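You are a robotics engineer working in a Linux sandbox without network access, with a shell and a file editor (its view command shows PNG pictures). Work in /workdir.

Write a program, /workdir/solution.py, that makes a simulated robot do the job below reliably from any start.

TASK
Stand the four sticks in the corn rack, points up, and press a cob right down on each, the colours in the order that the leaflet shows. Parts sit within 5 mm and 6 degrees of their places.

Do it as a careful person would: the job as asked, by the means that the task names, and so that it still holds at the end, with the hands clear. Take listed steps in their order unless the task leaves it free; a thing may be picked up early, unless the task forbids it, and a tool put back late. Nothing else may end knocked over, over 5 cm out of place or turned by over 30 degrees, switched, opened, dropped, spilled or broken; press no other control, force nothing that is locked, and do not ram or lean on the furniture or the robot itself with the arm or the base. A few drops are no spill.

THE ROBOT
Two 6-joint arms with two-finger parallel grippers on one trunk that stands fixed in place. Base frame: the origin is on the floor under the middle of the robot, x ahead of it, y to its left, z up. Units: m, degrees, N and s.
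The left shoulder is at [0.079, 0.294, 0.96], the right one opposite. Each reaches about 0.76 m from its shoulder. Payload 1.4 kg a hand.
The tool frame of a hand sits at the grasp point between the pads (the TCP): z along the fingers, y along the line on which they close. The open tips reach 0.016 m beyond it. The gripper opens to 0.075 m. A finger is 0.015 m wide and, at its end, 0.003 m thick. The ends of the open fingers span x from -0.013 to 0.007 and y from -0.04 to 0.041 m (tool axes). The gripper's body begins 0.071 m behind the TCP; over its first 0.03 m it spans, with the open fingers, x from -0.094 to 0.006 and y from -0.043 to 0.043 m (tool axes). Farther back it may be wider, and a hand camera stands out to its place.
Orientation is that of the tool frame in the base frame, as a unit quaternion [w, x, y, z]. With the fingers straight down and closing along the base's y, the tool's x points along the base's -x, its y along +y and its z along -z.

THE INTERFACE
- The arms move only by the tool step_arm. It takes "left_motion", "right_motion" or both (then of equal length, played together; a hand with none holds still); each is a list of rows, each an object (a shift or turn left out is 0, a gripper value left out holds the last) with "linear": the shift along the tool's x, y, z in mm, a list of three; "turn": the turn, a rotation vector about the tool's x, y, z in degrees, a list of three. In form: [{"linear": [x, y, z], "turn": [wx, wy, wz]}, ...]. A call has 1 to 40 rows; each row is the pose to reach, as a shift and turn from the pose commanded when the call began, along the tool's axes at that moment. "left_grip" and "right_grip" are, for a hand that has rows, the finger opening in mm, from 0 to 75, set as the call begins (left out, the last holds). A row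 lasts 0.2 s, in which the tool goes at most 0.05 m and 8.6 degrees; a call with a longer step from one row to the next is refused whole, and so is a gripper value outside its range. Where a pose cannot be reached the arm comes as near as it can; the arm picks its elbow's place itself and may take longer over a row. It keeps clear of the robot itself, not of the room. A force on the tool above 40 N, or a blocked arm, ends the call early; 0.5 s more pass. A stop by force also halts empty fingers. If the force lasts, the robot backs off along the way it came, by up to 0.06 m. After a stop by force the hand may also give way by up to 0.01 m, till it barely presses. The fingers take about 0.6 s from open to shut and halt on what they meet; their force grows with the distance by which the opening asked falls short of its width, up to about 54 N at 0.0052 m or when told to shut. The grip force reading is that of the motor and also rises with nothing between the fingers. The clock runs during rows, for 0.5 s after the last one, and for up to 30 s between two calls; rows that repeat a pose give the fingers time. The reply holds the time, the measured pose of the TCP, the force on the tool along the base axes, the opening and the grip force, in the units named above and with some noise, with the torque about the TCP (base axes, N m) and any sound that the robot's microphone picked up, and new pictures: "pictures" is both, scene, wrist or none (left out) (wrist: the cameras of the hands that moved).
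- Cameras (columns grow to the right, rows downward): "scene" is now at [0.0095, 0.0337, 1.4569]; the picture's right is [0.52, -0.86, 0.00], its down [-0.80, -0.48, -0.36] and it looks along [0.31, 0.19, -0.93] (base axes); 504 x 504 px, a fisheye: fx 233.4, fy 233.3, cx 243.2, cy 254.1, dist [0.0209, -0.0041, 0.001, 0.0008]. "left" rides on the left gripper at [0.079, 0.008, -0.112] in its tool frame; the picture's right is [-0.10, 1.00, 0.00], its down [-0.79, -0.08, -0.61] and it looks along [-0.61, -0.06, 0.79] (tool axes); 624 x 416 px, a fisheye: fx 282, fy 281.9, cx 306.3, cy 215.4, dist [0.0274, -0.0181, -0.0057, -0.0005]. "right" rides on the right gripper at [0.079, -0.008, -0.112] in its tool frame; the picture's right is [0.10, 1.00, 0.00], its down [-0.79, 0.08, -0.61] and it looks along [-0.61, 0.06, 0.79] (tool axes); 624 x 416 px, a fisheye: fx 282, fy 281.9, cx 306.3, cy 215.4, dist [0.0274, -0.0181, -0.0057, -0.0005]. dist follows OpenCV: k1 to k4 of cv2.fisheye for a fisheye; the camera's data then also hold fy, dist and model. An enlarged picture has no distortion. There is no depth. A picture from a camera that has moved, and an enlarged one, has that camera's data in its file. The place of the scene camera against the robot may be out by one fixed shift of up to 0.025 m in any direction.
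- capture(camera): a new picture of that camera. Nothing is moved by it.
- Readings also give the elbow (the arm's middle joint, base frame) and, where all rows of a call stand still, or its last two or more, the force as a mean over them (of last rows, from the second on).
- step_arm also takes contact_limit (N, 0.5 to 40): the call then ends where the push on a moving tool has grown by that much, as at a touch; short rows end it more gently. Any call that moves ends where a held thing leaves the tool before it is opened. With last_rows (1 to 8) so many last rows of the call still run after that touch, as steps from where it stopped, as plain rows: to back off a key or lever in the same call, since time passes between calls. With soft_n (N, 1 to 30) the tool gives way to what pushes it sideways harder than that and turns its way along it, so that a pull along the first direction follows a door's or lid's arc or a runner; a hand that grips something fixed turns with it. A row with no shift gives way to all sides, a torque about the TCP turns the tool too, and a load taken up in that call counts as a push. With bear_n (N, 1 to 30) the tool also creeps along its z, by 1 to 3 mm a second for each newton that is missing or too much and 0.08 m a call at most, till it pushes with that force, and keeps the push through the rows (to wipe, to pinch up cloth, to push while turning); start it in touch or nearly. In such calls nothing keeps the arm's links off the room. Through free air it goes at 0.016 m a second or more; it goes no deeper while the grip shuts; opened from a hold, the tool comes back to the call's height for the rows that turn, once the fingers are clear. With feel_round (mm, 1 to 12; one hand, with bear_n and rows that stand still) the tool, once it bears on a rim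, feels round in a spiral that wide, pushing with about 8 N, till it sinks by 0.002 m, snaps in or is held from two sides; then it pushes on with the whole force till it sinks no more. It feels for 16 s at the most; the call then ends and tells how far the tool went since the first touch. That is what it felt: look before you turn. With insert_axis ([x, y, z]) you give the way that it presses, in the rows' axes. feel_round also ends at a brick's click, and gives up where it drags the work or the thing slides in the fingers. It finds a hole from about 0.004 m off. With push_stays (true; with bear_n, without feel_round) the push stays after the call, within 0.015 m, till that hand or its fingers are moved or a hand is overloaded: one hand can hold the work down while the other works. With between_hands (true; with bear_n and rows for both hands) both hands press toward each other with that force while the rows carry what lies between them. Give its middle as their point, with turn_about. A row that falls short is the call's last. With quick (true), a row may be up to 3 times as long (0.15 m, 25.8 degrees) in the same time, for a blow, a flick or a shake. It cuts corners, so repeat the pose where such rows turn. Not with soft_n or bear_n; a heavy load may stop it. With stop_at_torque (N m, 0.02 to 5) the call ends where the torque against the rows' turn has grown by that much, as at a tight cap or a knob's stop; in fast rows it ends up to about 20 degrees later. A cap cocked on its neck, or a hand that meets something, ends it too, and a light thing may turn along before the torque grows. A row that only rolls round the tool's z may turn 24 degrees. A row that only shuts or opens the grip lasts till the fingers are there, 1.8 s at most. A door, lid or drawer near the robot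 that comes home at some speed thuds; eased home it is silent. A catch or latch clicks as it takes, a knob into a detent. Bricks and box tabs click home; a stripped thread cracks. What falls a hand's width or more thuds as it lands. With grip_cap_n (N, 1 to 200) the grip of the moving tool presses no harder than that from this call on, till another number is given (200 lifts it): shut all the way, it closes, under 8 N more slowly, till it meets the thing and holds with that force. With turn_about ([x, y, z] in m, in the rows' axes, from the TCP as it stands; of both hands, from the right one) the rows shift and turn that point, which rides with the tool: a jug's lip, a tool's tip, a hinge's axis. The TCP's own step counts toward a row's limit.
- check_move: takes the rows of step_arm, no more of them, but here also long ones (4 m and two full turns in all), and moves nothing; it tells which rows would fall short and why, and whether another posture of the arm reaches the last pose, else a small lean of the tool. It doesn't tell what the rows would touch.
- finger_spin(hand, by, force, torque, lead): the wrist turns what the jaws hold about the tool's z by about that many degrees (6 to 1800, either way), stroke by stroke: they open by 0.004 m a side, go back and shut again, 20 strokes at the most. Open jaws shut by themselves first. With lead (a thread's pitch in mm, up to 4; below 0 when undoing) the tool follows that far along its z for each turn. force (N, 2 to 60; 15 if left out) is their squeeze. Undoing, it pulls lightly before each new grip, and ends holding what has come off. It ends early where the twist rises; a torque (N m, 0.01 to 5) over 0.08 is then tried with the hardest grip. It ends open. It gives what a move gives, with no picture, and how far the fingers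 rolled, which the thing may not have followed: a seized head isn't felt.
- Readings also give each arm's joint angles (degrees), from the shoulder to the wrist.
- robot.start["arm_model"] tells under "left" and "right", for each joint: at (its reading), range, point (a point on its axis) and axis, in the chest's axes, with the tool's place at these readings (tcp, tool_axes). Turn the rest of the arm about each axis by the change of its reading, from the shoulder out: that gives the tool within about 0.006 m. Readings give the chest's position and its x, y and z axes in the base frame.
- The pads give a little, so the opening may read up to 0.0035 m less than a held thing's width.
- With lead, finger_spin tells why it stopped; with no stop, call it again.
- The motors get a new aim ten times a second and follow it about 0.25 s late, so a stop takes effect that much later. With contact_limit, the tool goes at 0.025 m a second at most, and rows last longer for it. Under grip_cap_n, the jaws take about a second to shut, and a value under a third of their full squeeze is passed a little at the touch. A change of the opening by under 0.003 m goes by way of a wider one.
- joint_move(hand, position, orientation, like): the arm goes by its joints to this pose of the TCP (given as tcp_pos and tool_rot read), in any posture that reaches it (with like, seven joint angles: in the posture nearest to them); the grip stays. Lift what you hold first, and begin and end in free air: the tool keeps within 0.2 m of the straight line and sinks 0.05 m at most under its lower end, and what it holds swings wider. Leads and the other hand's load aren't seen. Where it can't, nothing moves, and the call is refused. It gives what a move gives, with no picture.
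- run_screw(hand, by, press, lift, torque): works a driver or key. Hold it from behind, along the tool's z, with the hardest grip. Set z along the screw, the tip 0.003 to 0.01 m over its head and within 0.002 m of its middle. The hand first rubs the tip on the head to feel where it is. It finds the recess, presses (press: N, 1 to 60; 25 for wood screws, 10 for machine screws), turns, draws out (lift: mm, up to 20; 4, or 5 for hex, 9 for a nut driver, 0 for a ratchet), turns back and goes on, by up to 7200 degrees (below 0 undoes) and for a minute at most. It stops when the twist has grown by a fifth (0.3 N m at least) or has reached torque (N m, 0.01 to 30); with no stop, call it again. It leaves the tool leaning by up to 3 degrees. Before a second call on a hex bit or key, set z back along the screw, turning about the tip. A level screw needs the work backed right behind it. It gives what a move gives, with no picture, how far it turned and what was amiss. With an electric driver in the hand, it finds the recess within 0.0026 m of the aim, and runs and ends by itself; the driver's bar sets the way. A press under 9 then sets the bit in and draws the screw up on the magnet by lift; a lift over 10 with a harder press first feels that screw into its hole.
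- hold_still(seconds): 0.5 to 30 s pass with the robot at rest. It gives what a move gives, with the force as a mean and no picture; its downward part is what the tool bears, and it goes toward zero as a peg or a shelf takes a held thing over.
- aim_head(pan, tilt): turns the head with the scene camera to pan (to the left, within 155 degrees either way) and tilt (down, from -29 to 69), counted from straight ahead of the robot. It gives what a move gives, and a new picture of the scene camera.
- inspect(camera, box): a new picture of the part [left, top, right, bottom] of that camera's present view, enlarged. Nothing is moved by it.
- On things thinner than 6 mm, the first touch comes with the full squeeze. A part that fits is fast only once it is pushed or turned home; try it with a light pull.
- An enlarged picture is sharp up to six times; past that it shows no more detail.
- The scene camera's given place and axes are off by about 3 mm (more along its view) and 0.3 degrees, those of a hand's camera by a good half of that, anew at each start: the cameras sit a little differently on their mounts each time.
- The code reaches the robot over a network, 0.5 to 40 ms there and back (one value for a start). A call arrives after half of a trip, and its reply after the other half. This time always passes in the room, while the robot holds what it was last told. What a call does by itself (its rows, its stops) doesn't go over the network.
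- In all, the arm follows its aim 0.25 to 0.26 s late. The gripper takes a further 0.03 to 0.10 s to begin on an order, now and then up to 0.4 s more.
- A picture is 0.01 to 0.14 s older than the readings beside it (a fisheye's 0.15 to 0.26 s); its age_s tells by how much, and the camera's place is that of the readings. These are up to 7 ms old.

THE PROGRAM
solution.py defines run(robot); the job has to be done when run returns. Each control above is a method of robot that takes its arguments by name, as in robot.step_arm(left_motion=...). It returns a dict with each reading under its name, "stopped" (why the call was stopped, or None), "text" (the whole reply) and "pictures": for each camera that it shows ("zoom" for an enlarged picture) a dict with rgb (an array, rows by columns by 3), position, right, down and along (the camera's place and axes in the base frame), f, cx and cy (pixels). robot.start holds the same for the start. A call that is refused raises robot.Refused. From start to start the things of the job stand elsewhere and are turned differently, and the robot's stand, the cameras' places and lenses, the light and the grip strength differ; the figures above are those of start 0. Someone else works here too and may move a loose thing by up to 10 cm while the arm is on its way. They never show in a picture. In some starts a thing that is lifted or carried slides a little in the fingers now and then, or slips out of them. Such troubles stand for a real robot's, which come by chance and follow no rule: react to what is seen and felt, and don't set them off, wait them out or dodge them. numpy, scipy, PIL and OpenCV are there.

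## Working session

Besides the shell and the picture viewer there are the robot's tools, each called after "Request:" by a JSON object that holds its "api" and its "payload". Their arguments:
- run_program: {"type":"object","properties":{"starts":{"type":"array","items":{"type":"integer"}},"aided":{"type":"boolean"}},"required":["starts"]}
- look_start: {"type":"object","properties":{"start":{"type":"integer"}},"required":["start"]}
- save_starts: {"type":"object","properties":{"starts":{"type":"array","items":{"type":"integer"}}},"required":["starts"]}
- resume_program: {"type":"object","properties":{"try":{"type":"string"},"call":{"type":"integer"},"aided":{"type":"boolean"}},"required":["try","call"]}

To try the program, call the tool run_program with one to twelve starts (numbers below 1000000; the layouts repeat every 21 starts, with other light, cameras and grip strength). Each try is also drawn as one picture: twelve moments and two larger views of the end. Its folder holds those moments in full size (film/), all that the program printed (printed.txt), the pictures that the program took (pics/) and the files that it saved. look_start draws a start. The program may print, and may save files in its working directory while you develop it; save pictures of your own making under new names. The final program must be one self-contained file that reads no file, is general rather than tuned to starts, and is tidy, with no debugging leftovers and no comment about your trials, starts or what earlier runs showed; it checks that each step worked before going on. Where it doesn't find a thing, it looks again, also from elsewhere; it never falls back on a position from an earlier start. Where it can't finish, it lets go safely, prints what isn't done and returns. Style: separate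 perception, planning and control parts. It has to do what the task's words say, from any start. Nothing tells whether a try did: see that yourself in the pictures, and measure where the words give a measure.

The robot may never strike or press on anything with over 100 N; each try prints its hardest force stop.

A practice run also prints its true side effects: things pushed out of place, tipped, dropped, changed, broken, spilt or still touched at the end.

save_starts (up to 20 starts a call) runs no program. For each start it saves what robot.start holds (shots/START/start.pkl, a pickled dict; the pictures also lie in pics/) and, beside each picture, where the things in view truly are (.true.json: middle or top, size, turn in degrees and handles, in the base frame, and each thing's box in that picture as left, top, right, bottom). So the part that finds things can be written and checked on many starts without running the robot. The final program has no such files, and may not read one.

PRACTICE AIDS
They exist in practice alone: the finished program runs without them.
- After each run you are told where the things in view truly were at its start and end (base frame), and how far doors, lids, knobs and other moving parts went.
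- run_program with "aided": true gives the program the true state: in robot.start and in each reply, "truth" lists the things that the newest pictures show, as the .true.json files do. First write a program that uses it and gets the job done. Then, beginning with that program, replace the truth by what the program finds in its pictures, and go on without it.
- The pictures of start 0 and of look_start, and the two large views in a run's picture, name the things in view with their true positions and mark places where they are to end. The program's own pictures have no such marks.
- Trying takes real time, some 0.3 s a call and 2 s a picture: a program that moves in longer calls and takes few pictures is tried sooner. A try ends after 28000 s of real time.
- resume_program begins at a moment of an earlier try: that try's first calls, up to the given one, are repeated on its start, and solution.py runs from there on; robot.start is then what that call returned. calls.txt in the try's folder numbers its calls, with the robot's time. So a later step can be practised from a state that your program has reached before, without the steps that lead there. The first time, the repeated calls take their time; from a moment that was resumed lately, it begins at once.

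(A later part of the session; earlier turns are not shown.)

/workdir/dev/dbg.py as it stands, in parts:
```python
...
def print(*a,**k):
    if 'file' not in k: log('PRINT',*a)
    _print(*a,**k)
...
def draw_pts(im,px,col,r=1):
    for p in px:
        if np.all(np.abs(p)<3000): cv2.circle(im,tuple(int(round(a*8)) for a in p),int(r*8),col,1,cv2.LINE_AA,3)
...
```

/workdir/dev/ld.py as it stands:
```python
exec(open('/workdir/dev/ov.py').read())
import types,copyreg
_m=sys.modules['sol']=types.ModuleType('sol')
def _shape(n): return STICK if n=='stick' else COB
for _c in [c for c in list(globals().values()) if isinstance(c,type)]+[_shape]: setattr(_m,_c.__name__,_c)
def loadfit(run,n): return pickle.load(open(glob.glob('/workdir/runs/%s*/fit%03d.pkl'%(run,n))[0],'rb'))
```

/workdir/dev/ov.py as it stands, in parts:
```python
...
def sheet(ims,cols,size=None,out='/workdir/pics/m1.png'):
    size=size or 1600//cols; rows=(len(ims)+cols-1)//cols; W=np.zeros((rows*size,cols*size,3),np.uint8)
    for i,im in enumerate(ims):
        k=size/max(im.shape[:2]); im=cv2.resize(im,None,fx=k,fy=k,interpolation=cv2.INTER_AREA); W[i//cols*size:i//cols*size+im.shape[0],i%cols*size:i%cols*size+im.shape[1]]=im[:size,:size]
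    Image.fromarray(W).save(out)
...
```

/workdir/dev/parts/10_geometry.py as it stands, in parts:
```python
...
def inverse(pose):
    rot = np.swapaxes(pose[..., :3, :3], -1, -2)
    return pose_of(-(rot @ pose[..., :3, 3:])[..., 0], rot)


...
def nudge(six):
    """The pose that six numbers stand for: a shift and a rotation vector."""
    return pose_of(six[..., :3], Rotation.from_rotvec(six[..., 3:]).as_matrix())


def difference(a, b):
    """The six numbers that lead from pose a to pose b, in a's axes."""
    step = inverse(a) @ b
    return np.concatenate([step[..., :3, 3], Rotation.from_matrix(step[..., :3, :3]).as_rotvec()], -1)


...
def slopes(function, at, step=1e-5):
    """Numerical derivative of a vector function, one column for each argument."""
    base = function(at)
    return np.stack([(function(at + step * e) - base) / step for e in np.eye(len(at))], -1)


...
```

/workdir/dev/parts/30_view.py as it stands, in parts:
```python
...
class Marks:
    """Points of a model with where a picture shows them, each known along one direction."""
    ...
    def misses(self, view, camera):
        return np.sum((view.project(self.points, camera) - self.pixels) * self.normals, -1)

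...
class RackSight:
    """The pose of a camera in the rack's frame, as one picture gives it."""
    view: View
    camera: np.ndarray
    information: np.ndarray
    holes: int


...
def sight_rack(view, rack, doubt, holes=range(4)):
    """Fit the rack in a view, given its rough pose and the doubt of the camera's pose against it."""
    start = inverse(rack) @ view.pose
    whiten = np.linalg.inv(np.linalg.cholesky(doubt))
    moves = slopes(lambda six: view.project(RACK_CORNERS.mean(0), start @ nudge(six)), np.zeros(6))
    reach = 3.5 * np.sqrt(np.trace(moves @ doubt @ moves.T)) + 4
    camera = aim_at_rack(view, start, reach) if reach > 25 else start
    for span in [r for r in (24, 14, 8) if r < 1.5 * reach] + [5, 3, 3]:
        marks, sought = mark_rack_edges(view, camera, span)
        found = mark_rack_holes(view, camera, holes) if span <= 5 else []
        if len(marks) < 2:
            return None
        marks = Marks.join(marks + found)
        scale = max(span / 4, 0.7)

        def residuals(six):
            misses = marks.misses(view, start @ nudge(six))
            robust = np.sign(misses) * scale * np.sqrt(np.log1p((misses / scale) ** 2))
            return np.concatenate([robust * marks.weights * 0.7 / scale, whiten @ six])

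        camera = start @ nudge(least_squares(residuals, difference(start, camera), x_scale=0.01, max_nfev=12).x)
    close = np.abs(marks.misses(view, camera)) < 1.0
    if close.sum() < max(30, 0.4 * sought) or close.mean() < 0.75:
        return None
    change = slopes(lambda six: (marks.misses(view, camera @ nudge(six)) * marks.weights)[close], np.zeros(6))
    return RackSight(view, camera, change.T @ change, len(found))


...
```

Request:
{"api": "resume_program", "payload": {"try": "023_start7", "call": 336, "aided": true}}

```text
start 7: the program ran to its end; ended at 842 s after 190 calls; force stops 0; side effects: cob yellow is still touched; picture: runs/024_start7/film.png
truly, at the start (base frame, m): corn rack middle [0.582, 0.124, 0.762], turned -84.0 degrees; corn stick middle [0.408, -0.084, 0.759], turned -72.0 degrees; corn stick middle [0.419, -0.116, 0.759], turned -72.0 degrees; corn stick middle [0.429, -0.149, 0.759], turned -72.0 degrees; corn stick middle [0.439, -0.181, 0.759], turned -72.0 degrees; yellow corn cob middle [0.396, 0.182, 0.765], turned -89.0 degrees; purple corn cob middle [0.394, 0.336, 0.765], turned -89.0 degrees; white corn cob middle [0.397, 0.105, 0.765], turned -89.0 degrees; red corn cob middle [0.395, 0.259, 0.765], turned -89.0 degrees; cob tray middle [0.395, 0.221, 0.747], turned -89.0 degrees; stick rest middle [0.421, -0.133, 0.748], turned -72.0 degrees
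truly, at the end (base frame, m): corn rack middle [0.584, 0.126, 0.762], turned -85.0 degrees; corn stick middle [0.577, 0.23, 0.812], turned -50.0 degrees; corn stick middle [0.582, 0.161, 0.812], turned 4.0 degrees; corn stick middle [0.587, 0.091, 0.812], turned -4.0 degrees; corn stick middle [0.594, 0.022, 0.812], turned -12.0 degrees; yellow corn cob middle [0.582, 0.227, 0.912], turned -114.0 degrees; purple corn cob middle [0.394, 0.336, 0.765], turned -89.0 degrees; white corn cob middle [0.397, 0.105, 0.765], turned -89.0 degrees; red corn cob middle [0.395, 0.259, 0.765], turned -89.0 degrees; cob tray middle [0.395, 0.221, 0.747], turned -89.0 degrees; stick rest middle [0.421, -0.133, 0.748], turned -72.0 degrees; corn leaflet middle [0.809, -0.171, 0.873], turned -91.0 degrees
```

```bash
cd /workdir/runs/024_start7;  cut -c1-300 log.txt | awk '/enter/{f=1} f' | grep -v creep
```

```text
380 717s   enter left . -> True
381 719s   feed left . -> [ 0.4 -0.4 -1.7] F [0.5 0.5 0. ]
382 719s   SOUND: ['heard: snap']
383 724s   push left . . -> [560.6 235.1 926.9]
384 724s after push [-2.   2.6  0. ] 1
405 736s centred [0.  0.6 0. ] 0
407 737s   open [ 5.  -0.4  0. ] 2
409 737s   wait [ 4.  -0.4  0. ] 2
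411 737s   wait [ 4.  -0.4  0. ] 2
423 752s centred [0.  0.6 0. ] 0
433 761s   open [3.  0.6 0. ] 1
435 761s   wait [3.  0.6 0. ] 1
437 761s   wait [3.  0.6 0. ] 1
443 771s centred [0.  0.6 0. ] 0
444 771s   STOPPED: stopped in row 22 (left hand): the arm was blocked; the commanded pose is now the measured one
445 777s   push left . . -> [548.6 233.8 917.5]
446 777s pushed 18 [-5.  -0.4  0. ] 2
459 784s centred [0.  0.6 0. ] 0
460 784s   STOPPED: stopped in row 27 (left hand): the arm was blocked; the commanded pose is now the measured one
461 790s   push left . . -> [533.5 237.7 916.7]
462 790s pushed 30 [-18.    2.6  -1. ] 6
476 798s centred [ 0.  -0.4 -1. ] 1
478 799s   open [ 0.  -0.4  0. ] 1
480 799s   wait [ 0.  -0.4  0. ] 1
482 799s   wait [ 0.  -0.4  0. ] 1
490 810s centred [3.  0.6 0. ] 3
492 811s   open [ 1.  -1.4  0. ] 2
494 811s   wait [ 1.  -1.4  0. ] 2
496 811s   wait [ 1.  -1.4  0. ] 2
517 831s centred [0.  2.6 0. ] 2
519 832s   open [0.  2.6 0. ] 2
521 832s   wait [0.  2.6 0. ] 2
523 832s   wait [0.  2.6 0. ] 2
525 842s   feed left . -> [ 1.1 -0.7  9.2] F [-1.3  0.4 -2.1]
526 842s [('corn rack', [0.584, 0.126, 0.762]), ('corn stick', [0.577, 0.23, 0.812]), ('corn stick', [0.582, 0.161, 0.812]), ('corn stick', [0.587, 0.091, 0.812]), ('corn stick', [0.594, 0.022, 0.812]), ('yellow corn cob', [0.582, 0.227, 0.912]), ('stick rest', [0.421, -0.133, 0.748])]
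```

```bash
cd /workdir/dev; python3 - <<'E'
p='parts/30_view.py'; s=open(p).read()
s=s.replace("""    information: np.ndarray
    holes: int
""","""    information: np.ndarray
    marks: Marks
""").replace("""    change = slopes(lambda six: (marks.misses(view, camera @ nudge(six)) * marks.weights)[close], np.zeros(6))
    return RackSight(view, camera, change.T @ change, len(found))
""","""    marks = Marks(*(column[close] for column in vars(marks).values()))
    change = slopes(lambda six: marks.misses(view, camera @ nudge(six)) * marks.weights, np.zeros(6))
    return RackSight(view, camera, change.T @ change, marks)
""")
open(p,'w').write(s)
E
grep -n "\.holes" parts/*.py; cat > t2.py <<'E'
exec(open('ld.py').read())
job,c=pickle.load(open('/workdir/runs/023_start7/state_yellow0.pkl','rb')); rack=job.site.rack; ims=[]
for n in (37,42,45,46,47,50,51):
    try: views,guesses,anchors,J,room=loadfit('023',n)
    except: continue
    if len(guesses)<2: continue
    for view in views[:2]:
        s=sight_rack(view,rack,view.doubt,[]); im=view.raw.astype(np.uint8).copy()
        if s:
            cov=np.linalg.inv(s.information+np.linalg.inv(view.doubt)); print(n,view.camera,len(s.marks.points),difference(inverse(rack)@view.pose,s.camera)*([1000]*3+[57]*3),np.sqrt(np.diag(cov))*([1000]*3+[57]*3)); draw_pts(im,s.marks.pixels,(255,255,0),1)
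        else: print(n,view.camera,None)
        ims.append(im[::-1,::-1].copy() if view.camera!='scene' else im)
sheet(ims[:8],4)
E
python3 t2.py
```

```text
37 left None
37 right 36 [-0.74 -0.51 -2.32  0.12  0.02  0.02] [1.08 0.74 1.47 0.22 0.15 0.29]
42 left None
42 right None
46 left None
46 right None
47 left None
47 right None
51 left None
51 right None
```

View /workdir/pics/m1.png

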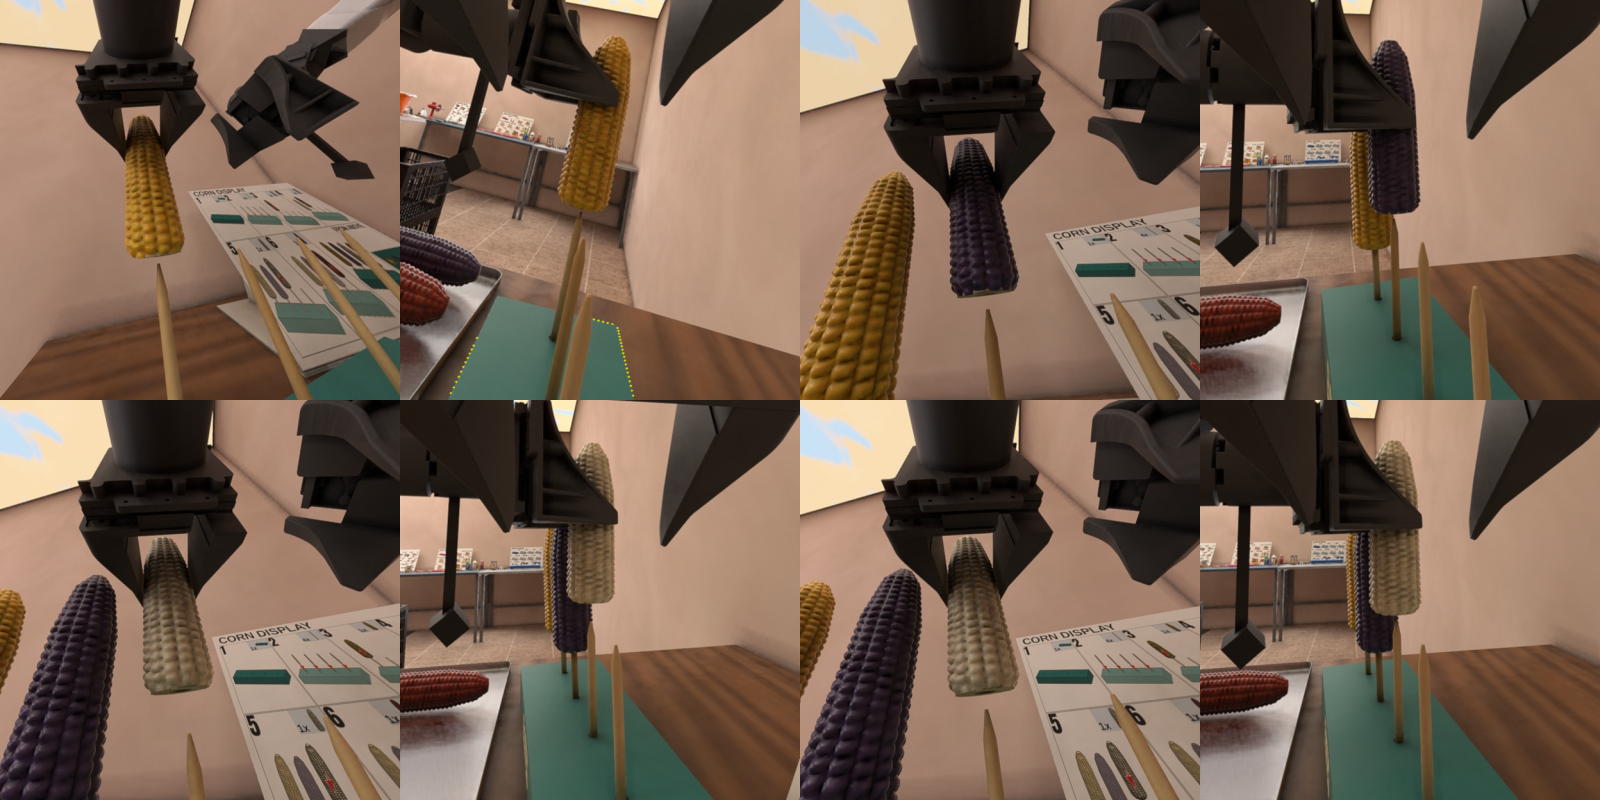

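```bash
cd /workdir/dev; wc -l parts/*.py dbg.py exp1.py; cat parts/00* parts/10* parts/20* 2>/dev/null
```

```text
   196 parts/10_geometry.py
    96 parts/20_things.py
   352 parts/30_view.py
   246 parts/40_parts.py
   120 parts/45_table.py
   250 parts/50_room.py
   172 parts/55_grips.py
   217 parts/60_body.py
   195 parts/70_scout.py
   282 parts/80_job.py
   110 dbg.py
    30 exp1.py
  2266 total
"""Stand four sticks in the corn rack and press a cob down on each, in the leaflet's order.

The arms' readings are too rough for the job, so the program first calibrates both arms and
all cameras on the rack. Every part is picked up lying, passed between the hands where that
gives a better hold, and guided into place under the eyes of both hand cameras.

Parts: geometry and kinematics, perception, planning, control. Lengths are in metres and
angles in radians; poses are 4 x 4 matrices in the base frame.
"""
import copy
import itertools
from dataclasses import dataclass, field, replace

import cv2
import numpy as np
from scipy import ndimage
from scipy.optimize import least_squares
from scipy.spatial.transform import Rotation

# ======================================================================================
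# Geometry and kinematics
# ======================================================================================

DEG = np.pi / 180
X, Y, Z = np.eye(3)
HANDS = ("left", "right")
SIGN = {"left": 1.0, "right": -1.0}
OTHER = {"left": "right", "right": "left"}


class Trouble(Exception):
    """A step did not work."""


def unit(v):
    return v / np.maximum(np.linalg.norm(v, axis=-1, keepdims=True), 1e-12)


def angle_between(a, b):
    return np.arccos(np.clip(np.sum(unit(a) * unit(b), -1), -1, 1))


def heading(angle):
    return np.stack([np.cos(angle), np.sin(angle), np.zeros_like(angle)], -1)


def turn(axis, angle):
    """Rotation about coordinate axis 0, 1 or 2, for one angle or an array of them."""
    angle = np.asarray(angle, float)
    i, j = (axis + 1) % 3, (axis + 2) % 3
    rot = np.zeros(angle.shape + (3, 3))
    rot[..., axis, axis] = 1
    rot[..., i, i] = rot[..., j, j] = np.cos(angle)
    rot[..., j, i] = np.sin(angle)
    rot[..., i, j] = -rot[..., j, i]
    return rot


def pose_of(position, rot=np.eye(3)):
    position = np.asarray(position, float)
    pose = np.zeros(np.broadcast_shapes(position.shape[:-1], rot.shape[:-2]) + (4, 4))
    pose[..., :3, :3], pose[..., :3, 3], pose[..., 3, 3] = rot, position, 1
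    return pose


def inverse(pose):
    rot = np.swapaxes(pose[..., :3, :3], -1, -2)
    return pose_of(-(rot @ pose[..., :3, 3:])[..., 0], rot)


def apply(pose, points):
    """Points carried by one pose, or by each of an array of poses."""
    points = np.asarray(points, float)
    if points.ndim == 1:
        return pose[..., :3, :3] @ points + pose[..., :3, 3]
    return points @ np.swapaxes(pose[..., :3, :3], -1, -2) + pose[..., None, :3, 3]


def shifted(pose, shift):
    return pose_of(pose[..., :3, 3] + shift, pose[..., :3, :3])


def nudge(six):
    """The pose that six numbers stand for: a shift and a rotation vector."""
    return pose_of(six[..., :3], Rotation.from_rotvec(six[..., 3:]).as_matrix())


def difference(a, b):
    """The six numbers that lead from pose a to pose b, in a's axes."""
    step = inverse(a) @ b
    return np.concatenate([step[..., :3, 3], Rotation.from_matrix(step[..., :3, :3]).as_rotvec()], -1)


def between(a, b, fractions):
    return a @ nudge(np.outer(fractions, difference(a, b)))


def spaced(a, b, stride, angle):
    """Poses on the straight way from a to b, in even steps of less than this shift and turn."""
    step = difference(a, b)
    count = int(max(np.linalg.norm(step[:3]) / stride, np.linalg.norm(step[3:]) / angle)) + 1
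    return between(a, b, np.arange(1, count + 1) / count)


def swing(a, b):
    """The smallest rotation that takes direction a to direction b."""
    return Rotation.from_rotvec(unit(np.cross(a, b)) * angle_between(a, b)).as_matrix()


def slopes(function, at, step=1e-5):
    """Numerical derivative of a vector function, one column for each argument."""
    base = function(at)
    return np.stack([(function(at + step * e) - base) / step for e in np.eye(len(at))], -1)


# Joints are counted as: azimuth, shoulder, elbow, wrist pitch, wrist yaw, roll.
# At zero the upper arm is upright, and the forearm and the tool point ahead.
ARM_ROOT = {hand: np.array([0.06, 0.3 * SIGN[hand], 0.96]) for hand in HANDS}
SHOULDER_OFFSET, UPPER_ARM, WRIST_LINK = 0.02, 0.264, 0.074
FOREARM = np.array([0.245, 0.0, 0.06])
WRIST_TO_TCP = np.array([0.044, 0.0, 0.1663])
TOOL_AT_ZERO = np.array([[0.0, 0.0, 1.0], [0.0, 1.0, 0.0], [-1.0, 0.0, 0.0]])
ELBOW_STRAIGHT = -np.arctan2(FOREARM[0], FOREARM[2])
JOINT_LOW = np.array([-100 * DEG, -60 * DEG, ELBOW_STRAIGHT, -88 * DEG, -88 * DEG, -118 * DEG])
JOINT_HIGH = np.array([100, 118, 85, 88, 88, 118]) * DEG


def tool_axes(azimuth, pitch, roll=0.0):
    """Tool orientation: pointing to the azimuth, down by the pitch, camera underneath at no roll."""
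    return turn(2, azimuth) @ turn(1, pitch) @ turn(0, roll) @ TOOL_AT_ZERO


def joints_from_reading(hand, degrees):
    a, s = np.array(degrees, float) * DEG, SIGN[hand]
    return np.array([-s * a[0], a[1], a[3] - np.pi / 2, a[4], s * (a[5] - np.pi / 2), -s * a[6]])


def link_frames(hand, q):
    """Frames at the shoulder, the elbow, the wrist's pitch joint, its yaw joint, and the tool."""
    base = turn(2, q[..., 0])
    upper = base @ turn(1, q[..., 1])
    fore = upper @ turn(1, q[..., 2])
    wrist = fore @ turn(1, q[..., 3])
    palm = wrist @ turn(2, q[..., 4])
    tool = palm @ turn(0, q[..., 5]) @ TOOL_AT_ZERO
    shoulder_at = ARM_ROOT[hand] + base[..., 0] * SHOULDER_OFFSET
    elbow_at = shoulder_at + upper[..., 2] * UPPER_ARM
    wrist_at = elbow_at + fore @ FOREARM
    palm_at = wrist_at + wrist[..., 0] * WRIST_LINK
    return (pose_of(shoulder_at, upper), pose_of(elbow_at, fore), pose_of(wrist_at, wrist),
            pose_of(palm_at, palm), pose_of(palm_at + tool @ WRIST_TO_TCP, tool))


def forward(hand, q):
    return link_frames(hand, q)[-1]


def solve_joints(hand, pose):
    """Joint angles for a tool pose; beyond its reach the elbow comes out straight."""
    rot = pose[..., :3, :3]
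    palm = pose[..., :3, 3] - rot @ WRIST_TO_TCP - ARM_ROOT[hand]
    azimuth = np.arctan2(palm[..., 1], palm[..., 0])
    m = turn(2, -azimuth) @ rot @ TOOL_AT_ZERO.T
    pitch = np.arctan2(-m[..., 2, 0], m[..., 0, 0])
    out = np.hypot(palm[..., 0], palm[..., 1]) - SHOULDER_OFFSET - WRIST_LINK * np.cos(pitch)
    up = palm[..., 2] + WRIST_LINK * np.sin(pitch)
    a, b = UPPER_ARM, np.linalg.norm(FOREARM)
    bend = np.arccos(np.clip((out ** 2 + up ** 2 - a * a - b * b) / (2 * a * b), -1, 1))
    shoulder = np.arctan2(out, up) - np.arctan2(b * np.sin(bend), a + b * np.cos(bend))
    elbow = bend + ELBOW_STRAIGHT
    wrist = (pitch - shoulder - elbow + np.pi) % (2 * np.pi) - np.pi
    return np.stack([azimuth, shoulder, elbow, wrist, np.arcsin(np.clip(m[..., 1, 0], -1, 1)),
                     np.arctan2(-m[..., 1, 2], m[..., 1, 1])], -1)


def joint_room(q):
    """How far the joints are from their limits; a nearly straight elbow counts as at its limit."""
    room = np.minimum(q - JOINT_LOW, JOINT_HIGH - q)
    room[..., 2] = np.minimum(room[..., 2], q[..., 2] - ELBOW_STRAIGHT - 9 * DEG)
    return room.min(-1)


def gravity_torques(hand, q):
    """Rough torque of the arm's own weight on each joint, in N m."""
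    shoulder, elbow, wrist, palm, tool = link_frames(hand, q)
    at = [f[..., :3, 3] for f in (shoulder, elbow, wrist, palm)]
    masses = ((1.5, (at[0] + at[1]) / 2), (1.0, (at[1] + at[2]) / 2), (0.5, at[3]),
              (1.0, at[3] + 0.066 * tool[..., :3, 2]))
    axes = (shoulder[..., :3, 1],) * 3 + (palm[..., :3, 2],)
    torques = np.zeros(q.shape)
    for j in range(4):
        moment = sum(mass * np.cross(centre - at[j], -9.81 * Z) for mass, centre in masses[j:])
        torques[..., j + 1] = np.sum(axes[j] * moment, -1)
    return torques


# ======================================================================================
# The things of the job
# ======================================================================================

TABLE_HEIGHT_GUESS = 0.74
CLUTTER_HEIGHT = 0.017      # the tray's rim and the stick rest stay below this

# The rack's frame lies on the table under its middle; x runs along the holes, from left
# to right for someone who faces the label.
RACK_HALF = np.array([0.145, 0.055])
RACK_HEIGHT = 0.045
RACK_CORNERS = np.array([[sx * RACK_HALF[0], sy * RACK_HALF[1], z] for z in (RACK_HEIGHT, 0.0)
                         for sx, sy in ((-1, -1), (1, -1), (1, 1), (-1, 1))])
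HOLE_RADIUS = 0.004
RACK_HOLES = np.array([[x, 0.0, RACK_HEIGHT] for x in (-0.105, -0.035, 0.035, 0.105)])

# The leaflet's frame lies in the middle of its lower edge; x runs to the right and y up the sheet.
LEAFLET_SIZE = np.array([0.424, 0.3])
LEAFLET_SLOPE = 60 * DEG
LEAFLET_CORNERS = np.array([[-0.5, 0, 0], [0.5, 0, 0], [0.5, 1, 0], [-0.5, 1, 0]]) * np.r_[LEAFLET_SIZE, 0]


@dataclass(frozen=True)
class Shape:
    """A body of revolution: its radius at some distances from its foot."""
    name: str
    heights: tuple
    radii: tuple
    roughness: float        # how far its outline strays from that
    weight: float           # in N
    seat: float             # height of its foot over the rack's top when it is right down

    @property
    def length(self):
        return self.heights[-1]

    @property
    def radius(self):
        return max(self.radii)

    def radius_at(self, heights):
        return np.interp(heights, self.heights, self.radii)


STICK = Shape("stick", (0, 0.001, 0.118, 0.13), (0.0025, 0.0035, 0.0035, 0.0007), 0.0002, 0.0, -0.038)
COB = Shape("cob", (0, 0.006, 0.1, 0.13, 0.15), (0.017, 0.0215, 0.021, 0.016, 0.006), 0.001, 2.1, 0.052)

# Tints (log of red over green, and of blue over green), and how much they vary.
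TINTS = {"wood": (0.26, -0.42, 0.1, 0.12), "white": (0.15, -0.3, 0.08, 0.09), "yellow": (0.35, -1.1, 0.13, 0.3),
         "red": (0.9, -0.35, 0.25, 0.18), "purple": (0.28, 0.2, 0.14, 0.13),
         "paper": (0.15, -0.2, 0.1, 0.1), "table": (0.41, -0.4, 0.08, 0.09)}
COB_COLOURS = ("white", "yellow", "red", "purple")


@dataclass(eq=False)
class Part:
    """A stick or a cob. Its frame lies in the middle of its foot, with z toward its point."""
    shape: Shape
    pose: np.ndarray
    colour: str = "wood"
    merit: float = 1.0      # how clearly it was seen

    def at(self, height):
        return self.pose[:3, 3] + np.multiply.outer(height, self.axis)

    @property
    def axis(self):
        return self.pose[:3, 2]

    @property
    def middle(self):
        return self.at(self.shape.length / 2)

    @property
    def ends(self):
        return self.at(np.array([0, self.shape.length]))

    def __str__(self):
        return name_of(self.colour)


def name_of(colour):
    return "stick" if colour == "wood" else f"{colour} cob"


def shape_of(colour):
    return STICK if colour == "wood" else COB


def part_pose(foot, axis):
    """A part's frame; its x points down if the part lies, and ahead if it stands."""
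    axis = unit(np.asarray(axis, float))
    across = unit(np.cross(axis, X if abs(axis[2]) > 0.9 else -Z))
    return pose_of(foot, np.stack([np.cross(across, axis), across, axis], -1))
```

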